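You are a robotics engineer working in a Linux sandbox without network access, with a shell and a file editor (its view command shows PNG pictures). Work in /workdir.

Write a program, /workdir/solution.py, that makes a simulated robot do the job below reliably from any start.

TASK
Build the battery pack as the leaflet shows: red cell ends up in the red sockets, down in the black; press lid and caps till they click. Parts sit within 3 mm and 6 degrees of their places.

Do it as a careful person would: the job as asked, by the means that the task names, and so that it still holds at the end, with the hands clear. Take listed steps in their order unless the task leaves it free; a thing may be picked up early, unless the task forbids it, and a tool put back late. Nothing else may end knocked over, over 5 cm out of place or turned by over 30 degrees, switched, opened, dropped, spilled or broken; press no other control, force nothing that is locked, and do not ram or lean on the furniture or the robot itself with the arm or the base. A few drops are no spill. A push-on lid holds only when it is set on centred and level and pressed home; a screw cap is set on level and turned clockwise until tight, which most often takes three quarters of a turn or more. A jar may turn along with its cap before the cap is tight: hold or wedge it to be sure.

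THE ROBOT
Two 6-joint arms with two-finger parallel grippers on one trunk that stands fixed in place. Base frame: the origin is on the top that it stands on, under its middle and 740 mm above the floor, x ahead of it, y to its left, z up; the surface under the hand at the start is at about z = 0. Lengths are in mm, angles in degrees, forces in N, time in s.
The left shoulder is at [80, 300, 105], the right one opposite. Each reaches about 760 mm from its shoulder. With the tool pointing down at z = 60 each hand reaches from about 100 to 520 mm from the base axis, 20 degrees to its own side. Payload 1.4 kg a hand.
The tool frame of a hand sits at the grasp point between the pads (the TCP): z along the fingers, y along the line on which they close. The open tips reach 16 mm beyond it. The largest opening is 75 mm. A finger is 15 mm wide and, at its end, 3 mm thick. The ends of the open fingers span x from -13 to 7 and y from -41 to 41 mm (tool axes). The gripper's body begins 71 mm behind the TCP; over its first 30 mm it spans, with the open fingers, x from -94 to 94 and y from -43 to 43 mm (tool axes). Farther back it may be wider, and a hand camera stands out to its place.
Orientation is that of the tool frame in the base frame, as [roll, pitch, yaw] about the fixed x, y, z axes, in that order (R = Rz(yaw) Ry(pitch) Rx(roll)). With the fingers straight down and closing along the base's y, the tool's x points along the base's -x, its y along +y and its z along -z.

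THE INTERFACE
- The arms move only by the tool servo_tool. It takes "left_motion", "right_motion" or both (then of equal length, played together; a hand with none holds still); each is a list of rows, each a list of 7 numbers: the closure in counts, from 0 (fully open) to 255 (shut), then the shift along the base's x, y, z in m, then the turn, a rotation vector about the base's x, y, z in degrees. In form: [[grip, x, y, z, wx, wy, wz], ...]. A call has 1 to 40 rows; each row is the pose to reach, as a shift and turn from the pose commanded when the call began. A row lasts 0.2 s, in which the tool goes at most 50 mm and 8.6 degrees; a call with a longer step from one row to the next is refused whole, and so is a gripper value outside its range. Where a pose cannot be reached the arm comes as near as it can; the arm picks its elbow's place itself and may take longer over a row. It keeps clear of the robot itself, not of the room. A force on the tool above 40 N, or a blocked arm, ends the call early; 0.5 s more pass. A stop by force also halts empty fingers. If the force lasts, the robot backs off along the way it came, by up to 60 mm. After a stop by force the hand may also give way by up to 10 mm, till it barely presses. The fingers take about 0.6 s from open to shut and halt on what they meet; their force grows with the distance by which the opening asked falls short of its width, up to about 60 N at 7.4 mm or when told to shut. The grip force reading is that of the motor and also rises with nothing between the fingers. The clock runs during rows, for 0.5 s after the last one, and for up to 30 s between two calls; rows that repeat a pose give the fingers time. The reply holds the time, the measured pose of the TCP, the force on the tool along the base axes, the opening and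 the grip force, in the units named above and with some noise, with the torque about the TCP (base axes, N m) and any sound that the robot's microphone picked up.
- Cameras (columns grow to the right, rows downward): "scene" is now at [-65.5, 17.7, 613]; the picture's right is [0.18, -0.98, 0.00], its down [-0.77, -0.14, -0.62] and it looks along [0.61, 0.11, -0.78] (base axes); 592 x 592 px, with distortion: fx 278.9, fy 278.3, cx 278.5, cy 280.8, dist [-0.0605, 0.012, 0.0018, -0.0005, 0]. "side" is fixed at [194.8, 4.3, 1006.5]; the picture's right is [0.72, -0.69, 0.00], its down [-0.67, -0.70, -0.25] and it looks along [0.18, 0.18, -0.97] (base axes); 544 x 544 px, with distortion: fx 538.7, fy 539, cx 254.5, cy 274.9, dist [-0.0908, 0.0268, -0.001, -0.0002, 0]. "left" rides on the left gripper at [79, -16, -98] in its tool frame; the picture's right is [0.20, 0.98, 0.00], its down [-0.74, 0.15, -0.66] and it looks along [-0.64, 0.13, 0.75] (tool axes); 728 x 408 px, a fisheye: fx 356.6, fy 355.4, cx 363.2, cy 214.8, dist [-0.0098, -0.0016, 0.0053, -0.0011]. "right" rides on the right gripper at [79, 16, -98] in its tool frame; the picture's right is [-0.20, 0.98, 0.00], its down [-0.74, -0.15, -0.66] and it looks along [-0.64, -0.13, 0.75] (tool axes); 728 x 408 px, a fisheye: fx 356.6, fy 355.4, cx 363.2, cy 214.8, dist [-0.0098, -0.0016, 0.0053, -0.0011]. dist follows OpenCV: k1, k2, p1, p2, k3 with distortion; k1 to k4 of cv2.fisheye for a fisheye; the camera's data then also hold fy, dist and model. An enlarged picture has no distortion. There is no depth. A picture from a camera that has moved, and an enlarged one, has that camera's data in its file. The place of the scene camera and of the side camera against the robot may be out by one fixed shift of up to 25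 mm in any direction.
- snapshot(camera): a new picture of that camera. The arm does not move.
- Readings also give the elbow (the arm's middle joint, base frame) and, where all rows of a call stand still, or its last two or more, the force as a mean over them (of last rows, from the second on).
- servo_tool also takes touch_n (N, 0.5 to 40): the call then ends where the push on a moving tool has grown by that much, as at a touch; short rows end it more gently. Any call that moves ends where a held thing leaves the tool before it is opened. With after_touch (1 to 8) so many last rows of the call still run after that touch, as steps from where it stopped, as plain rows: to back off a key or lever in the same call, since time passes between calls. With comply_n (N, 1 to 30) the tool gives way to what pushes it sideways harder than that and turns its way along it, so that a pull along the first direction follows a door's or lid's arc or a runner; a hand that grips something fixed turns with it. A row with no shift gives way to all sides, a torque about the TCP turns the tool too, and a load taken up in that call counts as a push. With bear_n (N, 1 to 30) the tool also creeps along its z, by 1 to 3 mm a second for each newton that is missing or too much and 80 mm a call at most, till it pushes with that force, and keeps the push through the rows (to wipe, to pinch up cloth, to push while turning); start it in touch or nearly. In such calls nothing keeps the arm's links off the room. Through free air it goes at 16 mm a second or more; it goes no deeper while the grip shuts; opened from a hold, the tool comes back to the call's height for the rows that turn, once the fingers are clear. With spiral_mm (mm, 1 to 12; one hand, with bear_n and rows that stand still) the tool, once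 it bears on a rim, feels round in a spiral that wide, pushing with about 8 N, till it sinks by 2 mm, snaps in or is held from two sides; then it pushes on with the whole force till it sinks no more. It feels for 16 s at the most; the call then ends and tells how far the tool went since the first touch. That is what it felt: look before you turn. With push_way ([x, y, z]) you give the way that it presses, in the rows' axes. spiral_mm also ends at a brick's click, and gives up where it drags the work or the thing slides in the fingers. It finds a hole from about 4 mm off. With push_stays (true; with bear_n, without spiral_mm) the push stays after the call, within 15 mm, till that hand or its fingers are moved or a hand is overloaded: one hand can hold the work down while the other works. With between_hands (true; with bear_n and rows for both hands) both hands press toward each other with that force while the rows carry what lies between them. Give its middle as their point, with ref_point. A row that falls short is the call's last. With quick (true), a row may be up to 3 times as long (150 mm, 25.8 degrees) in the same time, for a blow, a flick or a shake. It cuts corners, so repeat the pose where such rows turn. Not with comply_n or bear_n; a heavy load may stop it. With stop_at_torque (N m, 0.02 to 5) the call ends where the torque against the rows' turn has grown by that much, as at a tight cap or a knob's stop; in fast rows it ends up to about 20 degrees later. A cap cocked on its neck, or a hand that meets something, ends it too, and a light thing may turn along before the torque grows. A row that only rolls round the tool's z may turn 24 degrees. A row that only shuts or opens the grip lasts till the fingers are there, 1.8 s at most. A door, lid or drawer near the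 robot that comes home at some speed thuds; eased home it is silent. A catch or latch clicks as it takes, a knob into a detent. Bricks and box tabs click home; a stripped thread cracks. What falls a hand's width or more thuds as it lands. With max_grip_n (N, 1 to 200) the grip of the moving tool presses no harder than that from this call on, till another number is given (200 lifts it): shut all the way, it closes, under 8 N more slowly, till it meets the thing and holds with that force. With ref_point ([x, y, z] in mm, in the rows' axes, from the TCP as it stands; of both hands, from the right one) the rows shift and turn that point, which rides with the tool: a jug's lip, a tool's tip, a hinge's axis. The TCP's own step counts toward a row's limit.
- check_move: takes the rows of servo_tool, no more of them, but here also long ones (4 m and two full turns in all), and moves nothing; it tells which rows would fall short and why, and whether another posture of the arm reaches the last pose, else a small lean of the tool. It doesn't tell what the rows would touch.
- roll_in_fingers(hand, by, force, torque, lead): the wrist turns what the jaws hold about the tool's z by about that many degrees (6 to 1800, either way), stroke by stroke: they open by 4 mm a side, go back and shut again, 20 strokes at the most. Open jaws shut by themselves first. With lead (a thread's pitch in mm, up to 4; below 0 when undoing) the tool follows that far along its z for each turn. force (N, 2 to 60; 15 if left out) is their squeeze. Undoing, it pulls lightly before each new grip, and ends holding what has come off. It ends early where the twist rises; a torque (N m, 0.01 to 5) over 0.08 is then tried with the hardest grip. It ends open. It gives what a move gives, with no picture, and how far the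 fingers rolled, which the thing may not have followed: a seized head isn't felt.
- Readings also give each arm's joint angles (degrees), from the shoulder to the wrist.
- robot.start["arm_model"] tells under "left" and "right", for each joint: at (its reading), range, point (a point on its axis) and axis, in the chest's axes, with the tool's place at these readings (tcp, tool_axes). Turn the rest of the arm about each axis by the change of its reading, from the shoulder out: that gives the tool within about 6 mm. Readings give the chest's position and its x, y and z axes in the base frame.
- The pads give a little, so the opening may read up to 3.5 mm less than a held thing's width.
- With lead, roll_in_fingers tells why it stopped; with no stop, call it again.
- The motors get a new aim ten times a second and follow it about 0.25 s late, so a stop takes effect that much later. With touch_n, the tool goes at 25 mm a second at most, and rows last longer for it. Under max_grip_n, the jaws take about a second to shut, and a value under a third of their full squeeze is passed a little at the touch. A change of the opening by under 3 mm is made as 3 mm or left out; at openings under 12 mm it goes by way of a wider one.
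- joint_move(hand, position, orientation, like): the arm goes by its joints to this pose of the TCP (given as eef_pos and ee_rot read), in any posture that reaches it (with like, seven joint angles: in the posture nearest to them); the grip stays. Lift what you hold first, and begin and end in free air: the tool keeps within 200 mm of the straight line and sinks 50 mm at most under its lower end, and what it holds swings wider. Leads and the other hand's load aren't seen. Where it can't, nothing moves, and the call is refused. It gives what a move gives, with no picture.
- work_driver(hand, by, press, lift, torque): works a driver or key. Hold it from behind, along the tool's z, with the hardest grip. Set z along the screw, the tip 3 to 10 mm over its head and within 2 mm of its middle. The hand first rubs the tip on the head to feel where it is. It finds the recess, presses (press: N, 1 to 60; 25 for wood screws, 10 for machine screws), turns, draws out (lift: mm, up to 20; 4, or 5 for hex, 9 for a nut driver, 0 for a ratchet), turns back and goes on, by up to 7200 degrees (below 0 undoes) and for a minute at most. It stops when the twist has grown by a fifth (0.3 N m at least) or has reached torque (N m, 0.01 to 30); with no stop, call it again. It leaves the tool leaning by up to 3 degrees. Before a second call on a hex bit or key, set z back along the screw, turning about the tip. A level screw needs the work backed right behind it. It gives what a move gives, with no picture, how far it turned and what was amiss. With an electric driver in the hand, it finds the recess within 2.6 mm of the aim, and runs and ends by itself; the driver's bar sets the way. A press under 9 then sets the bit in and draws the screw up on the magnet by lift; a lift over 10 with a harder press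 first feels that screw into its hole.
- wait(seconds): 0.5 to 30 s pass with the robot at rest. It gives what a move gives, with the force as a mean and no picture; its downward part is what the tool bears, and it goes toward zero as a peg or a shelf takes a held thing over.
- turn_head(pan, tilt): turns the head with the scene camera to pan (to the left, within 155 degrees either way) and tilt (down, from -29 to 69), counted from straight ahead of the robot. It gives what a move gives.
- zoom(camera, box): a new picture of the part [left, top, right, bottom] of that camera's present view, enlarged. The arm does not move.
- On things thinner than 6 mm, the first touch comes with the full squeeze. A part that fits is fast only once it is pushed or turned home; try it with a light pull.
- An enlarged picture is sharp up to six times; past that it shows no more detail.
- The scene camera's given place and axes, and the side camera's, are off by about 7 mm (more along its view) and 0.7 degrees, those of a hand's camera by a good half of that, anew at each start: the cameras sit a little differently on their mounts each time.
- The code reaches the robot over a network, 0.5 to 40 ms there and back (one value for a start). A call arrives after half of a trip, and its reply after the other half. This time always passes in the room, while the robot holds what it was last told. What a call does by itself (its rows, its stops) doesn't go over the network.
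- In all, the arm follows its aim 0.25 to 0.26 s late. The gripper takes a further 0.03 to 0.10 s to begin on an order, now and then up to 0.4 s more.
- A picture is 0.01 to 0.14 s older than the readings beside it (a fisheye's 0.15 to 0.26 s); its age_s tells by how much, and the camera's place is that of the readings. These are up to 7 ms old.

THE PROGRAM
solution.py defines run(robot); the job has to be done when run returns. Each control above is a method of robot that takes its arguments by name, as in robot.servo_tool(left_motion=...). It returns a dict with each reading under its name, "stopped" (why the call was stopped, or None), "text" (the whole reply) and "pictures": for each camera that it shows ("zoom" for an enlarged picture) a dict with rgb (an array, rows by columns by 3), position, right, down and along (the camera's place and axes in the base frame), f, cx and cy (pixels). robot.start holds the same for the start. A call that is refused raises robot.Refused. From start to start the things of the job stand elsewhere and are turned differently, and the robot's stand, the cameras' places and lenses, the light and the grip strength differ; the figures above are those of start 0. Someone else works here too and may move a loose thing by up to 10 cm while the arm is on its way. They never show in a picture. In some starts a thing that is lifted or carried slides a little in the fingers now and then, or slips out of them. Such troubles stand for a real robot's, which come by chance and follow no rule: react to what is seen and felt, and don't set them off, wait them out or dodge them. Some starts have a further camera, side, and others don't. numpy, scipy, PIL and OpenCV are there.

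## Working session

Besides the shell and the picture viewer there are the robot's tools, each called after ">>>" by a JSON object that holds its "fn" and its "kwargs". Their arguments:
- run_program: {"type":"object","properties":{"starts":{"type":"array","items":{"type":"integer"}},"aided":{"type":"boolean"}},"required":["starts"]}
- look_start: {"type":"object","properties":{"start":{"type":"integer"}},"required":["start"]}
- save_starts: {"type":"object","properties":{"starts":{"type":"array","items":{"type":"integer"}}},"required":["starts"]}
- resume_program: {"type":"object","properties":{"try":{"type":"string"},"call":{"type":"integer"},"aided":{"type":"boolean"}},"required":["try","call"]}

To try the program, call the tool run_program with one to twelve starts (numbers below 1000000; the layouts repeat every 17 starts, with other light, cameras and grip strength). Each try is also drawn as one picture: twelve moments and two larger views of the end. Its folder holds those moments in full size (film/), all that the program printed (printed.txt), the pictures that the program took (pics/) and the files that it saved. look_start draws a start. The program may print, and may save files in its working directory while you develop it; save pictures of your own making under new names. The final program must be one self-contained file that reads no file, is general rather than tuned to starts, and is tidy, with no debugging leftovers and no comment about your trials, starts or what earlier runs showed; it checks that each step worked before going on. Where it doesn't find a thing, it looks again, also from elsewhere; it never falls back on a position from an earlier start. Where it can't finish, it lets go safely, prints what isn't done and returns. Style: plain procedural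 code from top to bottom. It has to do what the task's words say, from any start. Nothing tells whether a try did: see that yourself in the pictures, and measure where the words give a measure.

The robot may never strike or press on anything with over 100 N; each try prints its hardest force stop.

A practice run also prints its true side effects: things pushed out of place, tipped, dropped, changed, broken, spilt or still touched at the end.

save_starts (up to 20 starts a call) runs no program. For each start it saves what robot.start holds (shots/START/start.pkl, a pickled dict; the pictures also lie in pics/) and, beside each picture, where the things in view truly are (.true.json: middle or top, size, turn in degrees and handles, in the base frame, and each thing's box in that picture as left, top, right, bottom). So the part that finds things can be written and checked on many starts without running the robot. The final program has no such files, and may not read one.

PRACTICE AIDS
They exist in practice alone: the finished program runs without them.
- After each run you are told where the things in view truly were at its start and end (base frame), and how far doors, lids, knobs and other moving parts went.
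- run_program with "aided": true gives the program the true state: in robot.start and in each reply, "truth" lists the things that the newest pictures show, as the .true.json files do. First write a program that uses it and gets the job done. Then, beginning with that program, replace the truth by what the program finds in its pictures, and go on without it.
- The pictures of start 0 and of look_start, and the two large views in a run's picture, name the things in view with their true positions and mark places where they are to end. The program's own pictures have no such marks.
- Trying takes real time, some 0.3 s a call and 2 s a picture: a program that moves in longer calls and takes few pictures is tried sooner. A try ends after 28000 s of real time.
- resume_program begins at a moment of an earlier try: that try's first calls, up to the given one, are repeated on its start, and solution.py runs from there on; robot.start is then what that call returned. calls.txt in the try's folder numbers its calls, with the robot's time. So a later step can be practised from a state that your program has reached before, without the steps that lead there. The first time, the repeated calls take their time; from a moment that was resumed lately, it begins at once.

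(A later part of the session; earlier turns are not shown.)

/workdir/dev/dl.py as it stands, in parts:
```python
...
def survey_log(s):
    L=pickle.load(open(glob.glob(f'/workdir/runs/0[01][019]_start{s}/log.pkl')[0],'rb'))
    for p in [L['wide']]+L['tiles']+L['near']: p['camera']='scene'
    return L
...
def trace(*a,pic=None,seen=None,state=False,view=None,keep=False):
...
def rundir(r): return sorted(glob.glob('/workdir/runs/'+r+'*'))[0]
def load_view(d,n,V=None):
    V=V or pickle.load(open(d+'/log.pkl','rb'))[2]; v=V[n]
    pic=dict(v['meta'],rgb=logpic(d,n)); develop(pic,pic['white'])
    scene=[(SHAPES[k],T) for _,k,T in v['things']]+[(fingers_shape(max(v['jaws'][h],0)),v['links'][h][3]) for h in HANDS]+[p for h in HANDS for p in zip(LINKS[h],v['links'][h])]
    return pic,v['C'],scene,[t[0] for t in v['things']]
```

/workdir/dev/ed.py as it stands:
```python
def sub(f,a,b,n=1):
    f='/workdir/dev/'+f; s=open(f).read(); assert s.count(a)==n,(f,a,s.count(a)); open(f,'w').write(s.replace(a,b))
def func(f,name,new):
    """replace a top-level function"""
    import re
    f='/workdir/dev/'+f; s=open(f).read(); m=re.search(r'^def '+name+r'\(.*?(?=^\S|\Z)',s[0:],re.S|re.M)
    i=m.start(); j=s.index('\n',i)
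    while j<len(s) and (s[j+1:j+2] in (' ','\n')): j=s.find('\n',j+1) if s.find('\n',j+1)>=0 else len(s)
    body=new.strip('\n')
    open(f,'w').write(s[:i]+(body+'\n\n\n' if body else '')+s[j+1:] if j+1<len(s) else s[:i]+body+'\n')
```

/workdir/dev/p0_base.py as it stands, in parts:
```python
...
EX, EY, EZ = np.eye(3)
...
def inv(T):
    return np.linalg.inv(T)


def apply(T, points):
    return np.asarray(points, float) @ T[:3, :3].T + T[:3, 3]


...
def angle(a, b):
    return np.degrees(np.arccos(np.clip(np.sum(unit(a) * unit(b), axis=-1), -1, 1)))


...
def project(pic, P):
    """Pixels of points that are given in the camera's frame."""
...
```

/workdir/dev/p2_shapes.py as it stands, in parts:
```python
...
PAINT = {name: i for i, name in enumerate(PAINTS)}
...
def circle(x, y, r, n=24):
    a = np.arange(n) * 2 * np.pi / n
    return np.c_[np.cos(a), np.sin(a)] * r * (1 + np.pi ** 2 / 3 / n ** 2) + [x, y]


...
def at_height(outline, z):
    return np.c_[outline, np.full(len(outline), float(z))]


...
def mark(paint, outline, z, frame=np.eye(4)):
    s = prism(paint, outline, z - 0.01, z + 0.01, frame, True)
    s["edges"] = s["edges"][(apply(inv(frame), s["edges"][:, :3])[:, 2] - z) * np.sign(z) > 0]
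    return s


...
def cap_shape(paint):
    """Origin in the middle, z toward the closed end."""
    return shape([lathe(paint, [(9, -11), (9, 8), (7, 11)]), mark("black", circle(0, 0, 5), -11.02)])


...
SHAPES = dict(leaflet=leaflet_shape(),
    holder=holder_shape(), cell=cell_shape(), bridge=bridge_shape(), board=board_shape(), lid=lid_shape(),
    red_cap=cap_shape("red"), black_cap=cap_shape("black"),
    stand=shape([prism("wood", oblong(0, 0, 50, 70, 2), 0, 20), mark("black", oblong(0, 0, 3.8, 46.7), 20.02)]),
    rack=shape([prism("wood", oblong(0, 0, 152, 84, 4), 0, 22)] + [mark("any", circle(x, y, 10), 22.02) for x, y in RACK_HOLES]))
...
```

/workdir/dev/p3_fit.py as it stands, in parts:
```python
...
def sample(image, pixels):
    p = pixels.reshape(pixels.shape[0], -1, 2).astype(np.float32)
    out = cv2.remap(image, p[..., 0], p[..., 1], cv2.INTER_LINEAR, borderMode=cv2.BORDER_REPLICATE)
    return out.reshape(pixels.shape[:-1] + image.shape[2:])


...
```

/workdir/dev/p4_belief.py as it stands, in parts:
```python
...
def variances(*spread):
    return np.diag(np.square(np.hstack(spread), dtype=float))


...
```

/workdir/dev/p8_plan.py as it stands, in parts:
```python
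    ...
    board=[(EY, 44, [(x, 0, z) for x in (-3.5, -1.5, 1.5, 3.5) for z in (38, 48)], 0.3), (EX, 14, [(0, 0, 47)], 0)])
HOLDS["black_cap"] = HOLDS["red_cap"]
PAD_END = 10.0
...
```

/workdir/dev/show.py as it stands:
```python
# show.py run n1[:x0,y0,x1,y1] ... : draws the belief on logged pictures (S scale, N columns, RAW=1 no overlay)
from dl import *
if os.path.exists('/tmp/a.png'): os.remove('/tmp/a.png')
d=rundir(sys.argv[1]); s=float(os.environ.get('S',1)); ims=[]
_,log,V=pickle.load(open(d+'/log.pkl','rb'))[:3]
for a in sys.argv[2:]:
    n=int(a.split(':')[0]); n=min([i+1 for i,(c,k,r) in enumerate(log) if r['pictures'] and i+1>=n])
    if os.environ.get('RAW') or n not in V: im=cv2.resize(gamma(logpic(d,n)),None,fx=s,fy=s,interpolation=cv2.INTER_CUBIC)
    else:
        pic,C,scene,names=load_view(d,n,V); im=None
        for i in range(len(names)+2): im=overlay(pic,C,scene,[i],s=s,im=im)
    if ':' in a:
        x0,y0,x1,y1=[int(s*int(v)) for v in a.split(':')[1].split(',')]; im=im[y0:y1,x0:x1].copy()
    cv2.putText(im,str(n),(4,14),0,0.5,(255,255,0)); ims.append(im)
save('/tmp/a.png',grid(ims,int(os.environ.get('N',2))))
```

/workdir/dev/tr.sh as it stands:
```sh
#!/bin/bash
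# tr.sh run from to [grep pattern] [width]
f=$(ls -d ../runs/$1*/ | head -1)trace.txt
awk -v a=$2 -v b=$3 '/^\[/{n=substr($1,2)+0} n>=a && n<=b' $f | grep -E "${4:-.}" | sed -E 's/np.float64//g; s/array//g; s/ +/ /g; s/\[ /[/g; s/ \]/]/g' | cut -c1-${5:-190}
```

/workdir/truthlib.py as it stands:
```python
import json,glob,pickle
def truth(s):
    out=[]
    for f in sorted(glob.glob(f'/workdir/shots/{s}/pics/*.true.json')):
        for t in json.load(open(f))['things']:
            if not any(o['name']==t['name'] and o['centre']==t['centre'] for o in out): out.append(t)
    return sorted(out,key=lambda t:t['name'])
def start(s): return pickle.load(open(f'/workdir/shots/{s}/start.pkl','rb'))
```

View /tmp/a.png

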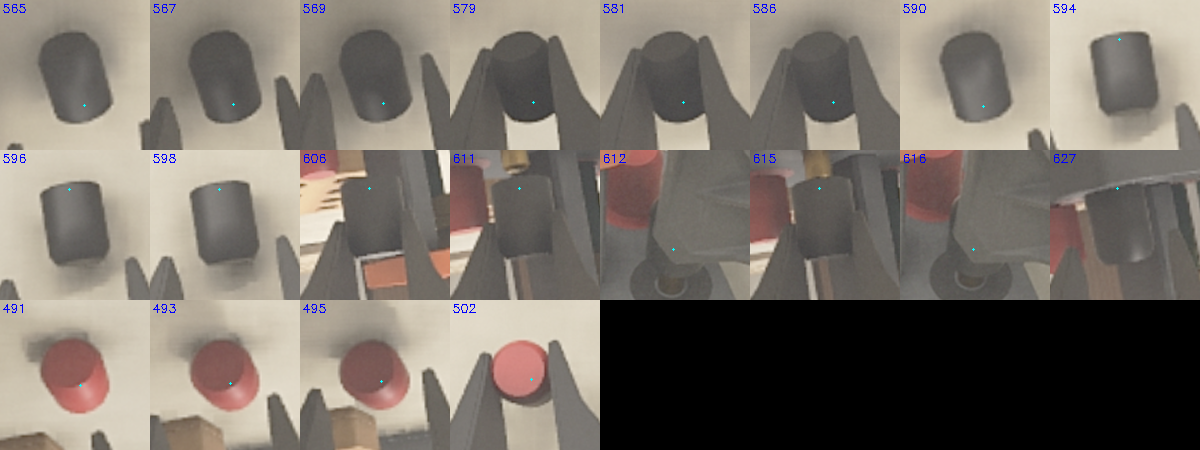

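```bash
cd /workdir/dev; cat > t19.py <<'E'
from dl import *
d=rundir(sys.argv[1]); st,log,V,S=pickle.load(open(d+'/log.pkl','rb'))
for name in ('black_cap','red_cap'):
  for n in V:
    v=V[n]; names=[t[0] for t in v['things']]
    if name not in names: continue
    i=names.index(name); T=v['things'][i][2]; P=apply(inv(v['C']),T[:3,3]); s=v['meta']['f']/np.linalg.norm(P); px=project(v['meta'],P)
    if s<1.2 or P[2]<0 or not(20<px[0]<700 and 20<px[1]<390) or abs(T[2,2])>0.5: continue
    pic,C,scene,_=load_view(d,n,V); o=[]
    for R in (UP,OVER):
        sc=list(scene); sc[i]=(sc[i][0],T@R)
        r=fit(pic,C,sc,[i],T@R,variances(1.5,1.5,1.5,4,4,0.01),search=False)
        o+=[0,0,0] if r is None else [r['share'],np.mean(r['found']*np.exp(-(r['left']/0.5)**2)),np.sum(r['found']*r['left']**2)/r['found'].sum()]
    print(name,n,v['meta']['camera'],'px/mm %.1f'%s,'view %.0f'%angle(T[:3,2],v['C'][:3,3]-T[:3,3]),np.array(o[:3]),np.array(o[3:]))
E
python3 t19.py 019; python3 t19.py 017 | tail -12
```

```text
black_cap 565 right px/mm 2.0 view 62 [0.92 0.72 0.04] [0.73 0.51 0.14]
black_cap 567 right px/mm 2.2 view 58 [0.85 0.65 0.04] [0.69 0.44 0.2 ]
black_cap 569 right px/mm 2.3 view 55 [0.82 0.57 0.11] [0.69 0.38 0.22]
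black_cap 579 right px/mm 2.5 view 53 [0.87 0.6  0.06] [0.7  0.3  0.29]
black_cap 581 right px/mm 2.5 view 53 [0.88 0.62 0.04] [0.69 0.29 0.23]
black_cap 586 right px/mm 2.5 view 53 [0.75 0.46 0.09] [0.64 0.26 0.25]
black_cap 590 right px/mm 1.9 view 62 [0.96 0.75 0.03] [0.81 0.46 0.2 ]
black_cap 594 right px/mm 1.9 view 80 [0.88 0.73 0.06] [0.78 0.6  0.13]
black_cap 596 right px/mm 2.1 view 79 [0.89 0.71 0.06] [0.72 0.58 0.1 ]
black_cap 598 right px/mm 2.3 view 81 [0.89 0.72 0.07] [0.69 0.57 0.07]
red_cap 491 right px/mm 2.0 view 20 [0.85 0.61 0.08] [0.54 0.41 0.05]
red_cap 493 right px/mm 2.1 view 17 [0.83 0.6  0.08] [0.44 0.35 0.1 ]
red_cap 495 right px/mm 2.2 view 15 [0.68 0.44 0.08] [0.43 0.35 0.08]
red_cap 13 scene px/mm 2.0 view 76 [1.   0.96 0.01] [0.89 0.82 0.06]
red_cap 31 left px/mm 1.2 view 136 [0.67 0.61 0.05] [0.82 0.57 0.15]
red_cap 36 left px/mm 1.2 view 138 [0.66 0.58 0.09] [0.79 0.61 0.05]
red_cap 41 left px/mm 1.2 view 139 [0.64 0.56 0.06] [0.84 0.63 0.07]
red_cap 273 left px/mm 1.3 view 119 [0.7  0.57 0.09] [0.84 0.51 0.21]
red_cap 275 left px/mm 1.4 view 118 [0.64 0.56 0.06] [0.77 0.41 0.26]
red_cap 277 left px/mm 1.4 view 119 [0.69 0.56 0.1 ] [0.8  0.5  0.21]
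red_cap 305 left px/mm 2.6 view 118 [0.76 0.63 0.06] [0.88 0.62 0.19]
red_cap 307 left px/mm 2.8 view 118 [0.73 0.61 0.07] [0.81 0.57 0.16]
red_cap 335 left px/mm 1.2 view 132 [0.81 0.76 0.03] [0.95 0.67 0.05]
red_cap 337 left px/mm 1.3 view 134 [0.79 0.58 0.09] [0.92 0.65 0.04]
red_cap 339 left px/mm 1.3 view 135 [0.81 0.69 0.05] [0.92 0.65 0.09]
```

```bash
cd /workdir/dev; PX=200 N=8 python3 crop.py 017,016 red_cap 8 20; cp /tmp/a.png /tmp/b.png;  PX=200 N=8 python3 crop.py 017,016,021_start19,021_start23,021_start28,021_start29,021_start30,021_start21 black_cap 2 20; python3 -c "
import cv2,numpy as np
cv2.imwrite('/tmp/a.png',np.vstack([cv2.imread('/tmp/b.png'),cv2.imread('/tmp/a.png')]))"
```

```text
(no output)
```

View /tmp/a.png

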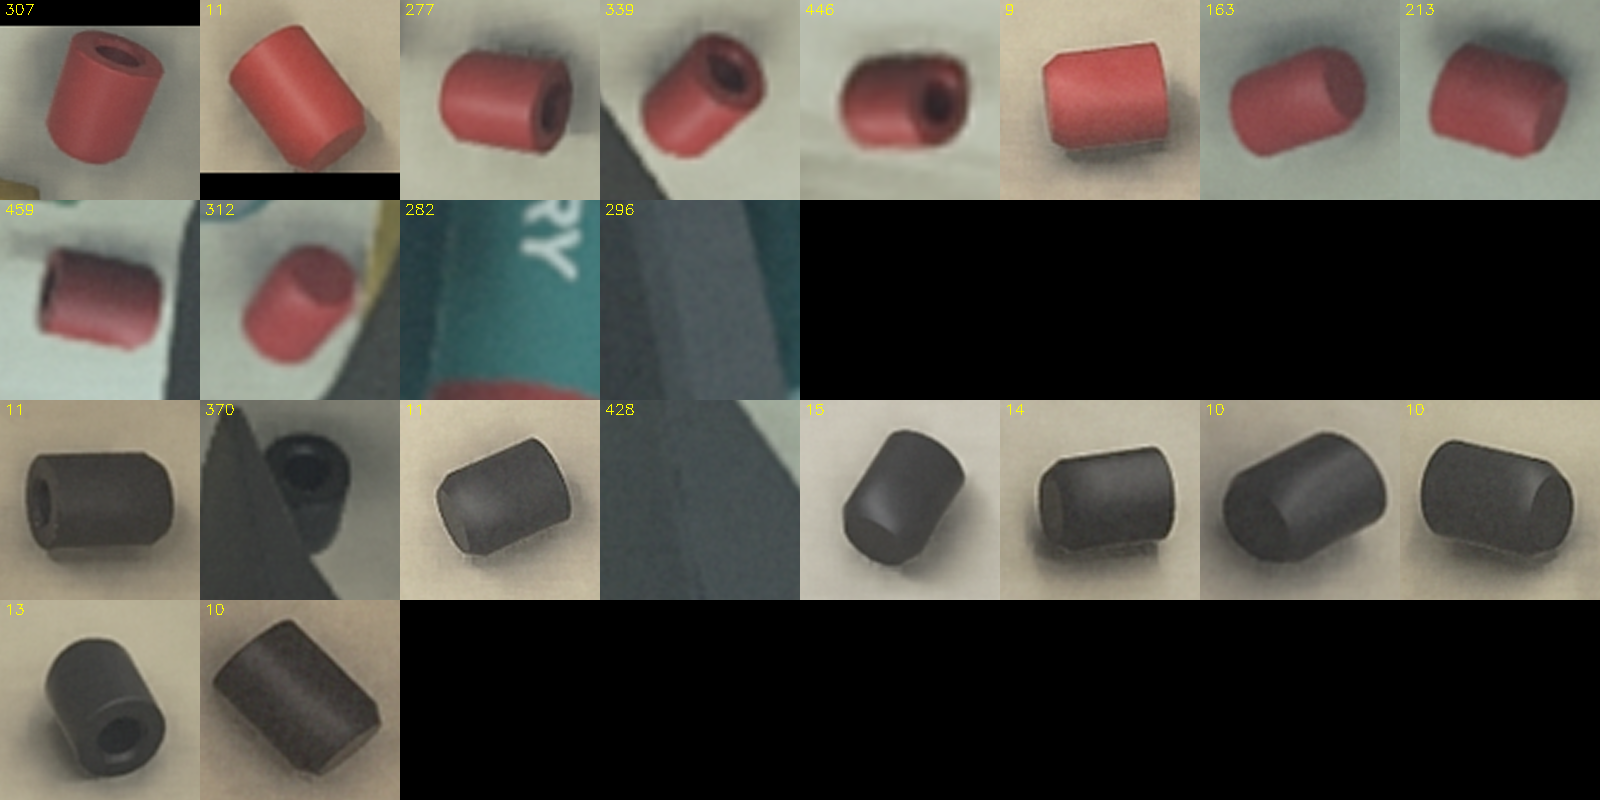

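```bash
cd /workdir/dev; python3 - <<'E'
from ed import *
sub('p2_shapes.py','mark("black", circle(0, 0, 5), -11.02)','mark("any", circle(0, 0, 4.5), -11.02)')
E
cat > t19.py <<'E'
from dl import *
for r in sys.argv[1:]:
 d=rundir(r); st,log,V,S=pickle.load(open(d+'/log.pkl','rb'))
 for name in ('black_cap','red_cap'):
  out=[]
  for n in V:
    v=V[n]; names=[t[0] for t in v['things']]
    if name not in names: continue
    i=names.index(name); T=v['things'][i][2]; P=apply(inv(v['C']),T[:3,3]); s=v['meta']['f']/np.linalg.norm(P); px=project(v['meta'],P); w=v['meta']['camera']=='scene'
    if s<1.2 or P[2]<0 or not(20<px[0]<(570 if w else 700) and 20<px[1]<(570 if w else 390)) or abs(T[2,2])>0.5: continue
    pic,C,scene,_=load_view(d,n,V); o=[]; scene[i]=(SHAPES[name],T)
    for R in (UP,OVER):
        sc=list(scene); sc[i]=(sc[i][0],T@R)
        f=fit(pic,C,sc,[i],T@R,variances(1.5,1.5,1.5,4,4,0.01),search=False)
        if f is None: o=None; break
        k=f['edges']['outside']==PAINT['table']
        if k.sum()<15: o=None; break
        o+=[np.mean((f['found']*np.exp(-(f['left']/0.5)**2))[k])]
    if o is None: continue
    e=apply(inv(T),C[:3,3]); z=11*np.sign(e[2]); b=[sample(pic['colours'],project(pic,apply(inv(C)@T,at_height(circle(0,0,rr),z))))[:,0] for rr in (2,6.2)]
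    out.append('%d:%.1f/%.0f° %+.2f %+.2f'%(n,s,angle(EZ,e),o[0]-o[1],np.median(b[1])-np.median(b[0])))
  print(r,name,' | '.join(out[::max(1,len(out)//9)]))
E
python3 t19.py 019 017 016 021_start19 021_start21 021_start23 021_start28 021_start29 021_start30 021_start35
```

```text
019 black_cap 565:2.0/62° +0.25 +0.05 | 567:2.2/58° +0.25 +0.00 | 569:2.3/55° +0.24 -0.01 | 579:2.5/53° +0.42 +0.01 | 581:2.5/53° +0.44 +0.01 | 586:2.5/53° +0.33 +0.01 | 590:1.9/62° +0.35 +0.01 | 594:1.9/80° +0.13 +0.04 | 596:2.1/79° +0.17 -0.05 | 598:2.3/81° +0.16 -0.04
019 red_cap 491:2.0/20° +0.03 -0.01 | 493:2.1/17° +0.11 -0.02 | 495:2.2/15° +0.03 -0.02
017 black_cap 10:1.6/111° +0.14 +0.29 | 11:1.9/111° +0.16 +0.31 | 366:1.6/143° -0.00 +0.21 | 368:1.6/147° +0.05 +0.21 | 370:1.7/149° -0.00 +0.22
017 red_cap 10:1.9/76° +0.18 +0.06 | 11:2.2/76° +0.11 +0.02 | 31:1.2/136° +0.06 +0.41 | 36:1.2/138° +0.06 +0.41 | 273:1.3/119° +0.17 +0.40 | 275:1.4/118° +0.24 +0.30 | 277:1.4/119° +0.17 +0.35 | 305:2.6/118° +0.23 +0.30 | 307:2.8/118° +0.20 +0.33 | 335:1.2/132° +0.08 +0.35 | 337:1.3/134° +0.03 +0.21 | 339:1.3/135° +0.03 +0.39Traceback (most recent call last):
  File "/workdir/dev/t19.py", line 3, in <module>
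    d=rundir(r); st,log,V,S=pickle.load(open(d+'/log.pkl','rb'))
                 ^^^^^^^^^^
ValueError: not enough values to unpack (expected 4, got 3)
```

```bash
cd /workdir/dev; sed -i "s/st,log,V,S=pickle.load(open(d+'\/log.pkl','rb'))/st,log,V=pickle.load(open(d+'\/log.pkl','rb'))[:3]/" t19.py; python3 t19.py 016 021_start19 021_start21 021_start23 021_start28 021_start29 021_start30 021_start35; grep -h "guess black" ../runs/021_start35/trace.txt | cut -c1-150
```

```text
016 black_cap 11:2.1/76° +0.19 +0.19 | 292:1.4/47° +0.23 +0.18 | 294:1.4/45° +0.61 +0.03 | 296:1.4/44° +0.27 -0.01 | 540:1.7/71° +0.12 +0.07 | 541:1.9/71° +0.09 +0.04
016 red_cap 9:2.0/87° +0.22 +0.01 | 80:1.4/69° -0.01 +0.21 | 116:1.4/79° +0.05 +0.18 | 159:1.7/63° +0.28 +0.11 | 175:1.5/58° +0.23 +0.07 | 213:1.6/69° +0.18 +0.13 | 250:1.3/68° +0.18 +0.17 | 368:1.5/78° +0.14 +0.09 | 459:1.4/105° +0.15 +0.49 | 494:1.2/75° +0.11 +0.18
021_start19 black_cap 10:1.9/61° -0.02 +0.06 | 15:2.1/61° +0.07 +0.06 | 20:1.8/61° +0.02 +0.07
021_start19 red_cap 12:2.1/61° -0.06 +0.12
021_start21 black_cap 10:1.7/83° +0.10 +0.03
021_start21 red_cap 12:1.9/53° -0.22 +0.01 | 15:1.8/53° -0.11 +0.02
021_start23 black_cap 14:1.8/72° +0.10 +0.09
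021_start23 red_cap 11:1.9/73° -0.23 +0.30 | 15:2.0/73° -0.25 +0.35
021_start28 black_cap 10:1.6/50° +0.21 +0.01
021_start28 red_cap 8:1.9/58° -0.17 +0.02
021_start29 black_cap 9:1.7/58° +0.19 +0.01 | 10:2.1/58° +0.21 +0.00
021_start29 red_cap 9:1.7/71° -0.23 +0.22 | 10:2.1/71° -0.21 +0.22 | 16:2.0/71° -0.18 +0.28
021_start30 black_cap 13:2.0/140° +0.11 +0.31
021_start30 red_cap 12:1.7/45° -0.15 +0.33 | 15:1.9/45° -0.18 +0.28
021_start35 black_cap 
021_start35 red_cap 12:1.6/60° -0.17 +0.08 | 15:1.8/60° -0.14 +0.12
[9] guess black_cap [ 447.6  -732.22    7.55] area [399.02 398.98 398.97 278.72] edges [0.1  0.09 0.05 0.4 ] colour [1.   1.   1.   0.91] shown [1. 1.
```

```bash
cd /workdir/dev; cat > gs.py <<'E'
import re,sys,glob,collections
import numpy as np
D=collections.defaultdict(list)
for r in sys.argv[1:]:
  for f in glob.glob(f'/workdir/runs/{r}*/trace.txt'):
    for m in re.finditer(r'guess (\w+) \[(.*?)\] area \[(.*?)\] edges \[(.*?)\] colour \[(.*?)\]',open(f).read(),re.S):
        a,e,c=[np.array(m[i].split(),float) for i in (3,4,5)]; b=np.argmax(e+c+0.5*a/a.max())
        if e[b]>0.3: D[m[1]].append((e[b],c[b]))
for k,v in D.items(): print(k,' '.join('%d/%d'%(100*e,100*c) for e,c in sorted(v)))
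E
python3 gs.py 021 017; ./tr.sh 021_start21 0 30 'guess cell|guess rack|picture' 150 | head -40; S=1 N=3 python3 show.py 021_start21 6 16 19
```

```text
leaflet 70/78 71/84 72/73 80/23 80/75 80/80 82/79 83/73
holder 61/64 63/73 64/65 64/72 64/72 68/74 75/79 76/85
rack 67/65 70/64 72/57 77/78 78/63 86/68 88/65 93/74
lid 77/82 79/87 83/88 87/92 88/86 88/86 88/90 88/91
stand 76/90 91/80 92/95 93/86 95/83 96/91 97/86 100/75
bridge 33/85 75/99 78/98 78/99 79/99 79/99 80/100 80/100 81/97 82/100 83/98 83/100 84/98 85/99 86/99 87/98 88/99 89/97 90/100 91/99 91/100 91/100 92/96 93/99 94/99 94/100 95/99 95/100 96/100 96/100 96/100 97/99 97/100
board 38/50 71/62 72/63 72/75 73/83 77/68 80/72 81/63 84/67
black_cap 32/87 40/91 68/89 74/93 78/95 78/96 79/93 87/93 96/83
cell 64/77 74/85 75/70 75/86 76/93 77/83 78/86 78/87 79/77 79/84 81/63 81/79 82/87 82/88 82/94 83/75 83/91 84/83 85/87 86/83 86/86 86/88 87/93 88/88 88/88 88/89 88/91 89/87 89/92 90/92 91/79 91/80 91/93 92/89 92/90 92/92 93/83 94/82 94/87 94/88 94/88 94/92 94/92 94/92 94/93 94/93 95/88 95/92 95/94 95/95 96/83 96/91 96/91 96/94 97/85 97/90 97/93 97/93 97/94 98/82 98/98 99/96
red_cap 65/91 65/93 66/91 71/92 78/88 84/82 84/92 97/95
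[3] picture scene None [4.88 0.12 0.29]
[7] picture scene None [4.87 0.12 0.29]
[7] guess rack [-77.01 549.47 4.73] area [5972.06] edges [0.05] colour [0.56] shown [0.91]
[7] guess rack [354.79 462.34 -2.23] area [4073.89 3475.12] edges [0.72 0.77] colour [0.58 0.59] shown [0.99 1.]
[8] picture scene [484. 220. 584. 320.] [4.87 0.12 0.29]
[8] guess cell [742.13 -415.63 14.41] area [530.31 511.85] edges [0.08 0.12] colour [0.58 0.57] shown [1. 1.]
[8] guess cell [746.35 -422.25 10.92] area [523.1 496.12 460.79] edges [0.13 0.12 0.16] colour [0.56 0.56 0.57] shown [1. 1. 1.]
[8] guess cell [747.75 -390.5 15.98] area [517.35 510.22 498.93 477.59] edges [0.04 0.08 0.03 0.04] colour [0.61 0.61 0.59 0.58] shown [1. 1. 1. 1.]
[8] guess cell [742.97 -440.53 11.73] area [485.87 472.18] edges [0.18 0.17] colour [0.56 0.56] shown [1. 1.]
[8] guess cell [741.27 -453.73 11.82] area [484.91 480.57 435.55] edges [0.13 0.09 0.11] colour [0.57 0.54 0.57] shown [1. 1. 1.]
[8] guess cell [759.3 -410.57 3.89] area [446.36 437.19 428.84] edges [0.1 0.05 0.05] colour [0.58 0.55 0.55] shown [1. 1. 1.]
[8] guess cell [727.7 -355.15 37.16] area [444.08 441.69 427.34 404.31] edges [0.14 0.12 0.17 0.02] colour [0.42 0.42 0.42 0.47] shown [1. 1. 1. 1.]
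[8] guess cell [731.53 -384.01 34.28] area [428.67 415.77] edges [0.05 0.05] colour [0.54 0.54] shown [1. 1.]
[8] guess cell [762.7 -474.75 16.1] area [409.84 386.25 378.79] edges [0.05 0.03 0.03] colour [0.45 0.44 0.44] shown [1. 1. 1.]
[8] guess cell [732.71 -357.58 28.56] area [407.58 385.63 376.28] edges [0.19 0.03 0.15] colour [0.48 0.51 0.41] shown [1. 1. 1.]
[8] guess cell [710.4 -346.79 41.88] area [404.05 399.99 390.49] edges [0.01 0.2 0.01] colour [0.49 0.47 0.45] shown [1. 1. 1.]
[8] guess cell [732.14 -383.48 6.7] area [396.06 350.3] edges [0.1 0.02] colour [0.44 0.49] shown [1. 1.]
[8] guess cell [732.69 -369.18 8.86] area [389.42 386.53 378.05] edges [0.01 0. 0.03] colour [0.5 0.43 0.5] shown [1. 1. 1.]
[8] guess cell [725.45 -370.63 39.11] area [376.09 369.81] edges [0.04 0.02] colour [0.53 0.39] shown [1. 1.]
[8] guess cell [738.91 -388.03 32.54] area [371.77 359.94] edges [0.01 0.01] colour [0.31 0.37] shown [1. 1.]
[8] guess cell [730.36 -404.69 33.45] area [365.67 289.3] edges [0.04 0.02] colour [0.5 0.23] shown [1. 1.]
[8] guess cell [726.8 -415.9 34.97] area [365.64 335.83 279.72] edges [0.04 0.04 0.02] colour [0.42 0.46 0.28] shown [1. 1. 1.]
[8] guess cell [730.77 -449.21 30.76] area [339.53 312.28 307.51 296.23] edges [0. 0.02 0.01 0.01] colour [0.33 0.31 0.29 0.31] shown [1. 1. 1. 1.]
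[8] guess cell [736.47 -391.61 30.36] area [330.87 329.56] edges [0.01 0.01] colour [0.34 0.42] shown [1. 1.]
[8] guess cell [711.8 -442.8 33.82] area [330.23] edges [0.05] colour [0.44] shown [1.]
[8] guess cell [683.45 -344.75 33.62] area [272.58] edges [0.03] colour [0.34] shown [1.]
[9] picture scene [256.9 271.9 377.1 392.1] [4.87 0.12 0.29]
[10] picture scene [358.37 301.37 475.63 418.63] [4.87 0.12 0.29]
[11] picture scene [164. 191. 264. 291.] [4.87 0.12 0.29]
[11] guess cell [377.09 414.1 37.65] area [1117.08] edges [0.96] colour [0.94] shown [0.8]
[11] guess cell [330.49 482.95 37.19] area [1101.78] edges [0.94] colour [0.92] shown [0.78]
[11] guess cell [333.68 447.23 37.79] area [1051.59] edges [0.97] colour [0.9] shown [0.78]
[11] guess cell [401.59 602.61 32.76] area [910. 610.81 589.9] edges [0.94 0.93 0.95] colour [0.88 0.88 0.86] shown [1. 1. 1.]
[11] guess cell [371.33 528.53 31.8] area [247.14 234.27 138.68] edges [0.96 0.35 0.43] colour [0.91 0.59 0.25] shown [0.6 0.69 0.64]
[12] picture scene [293. 209. 393. 309.] [4.87 0.12 0.29]
[13] picture scene [142. 127. 242. 227.] [4.87 0.12 0.29]
[14] picture scene [233. 192. 333. 292.] [4.87 0.12 0.29]
[14] guess cell [510.65 364.12 32.42] area [912.12 757.68 726.41 693.9] edges [0.98 0.99 0.98 0.98] colour [0.98 0.97 0.98 0.98] shown [0.9 0.91 0.91 
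[15] picture scene [357. 170. 457. 270.] [4.87 0.12 0.29]
[16] picture scene [184.39 263.39 303.61 382.61] [4.87 0.12 0.29]
```

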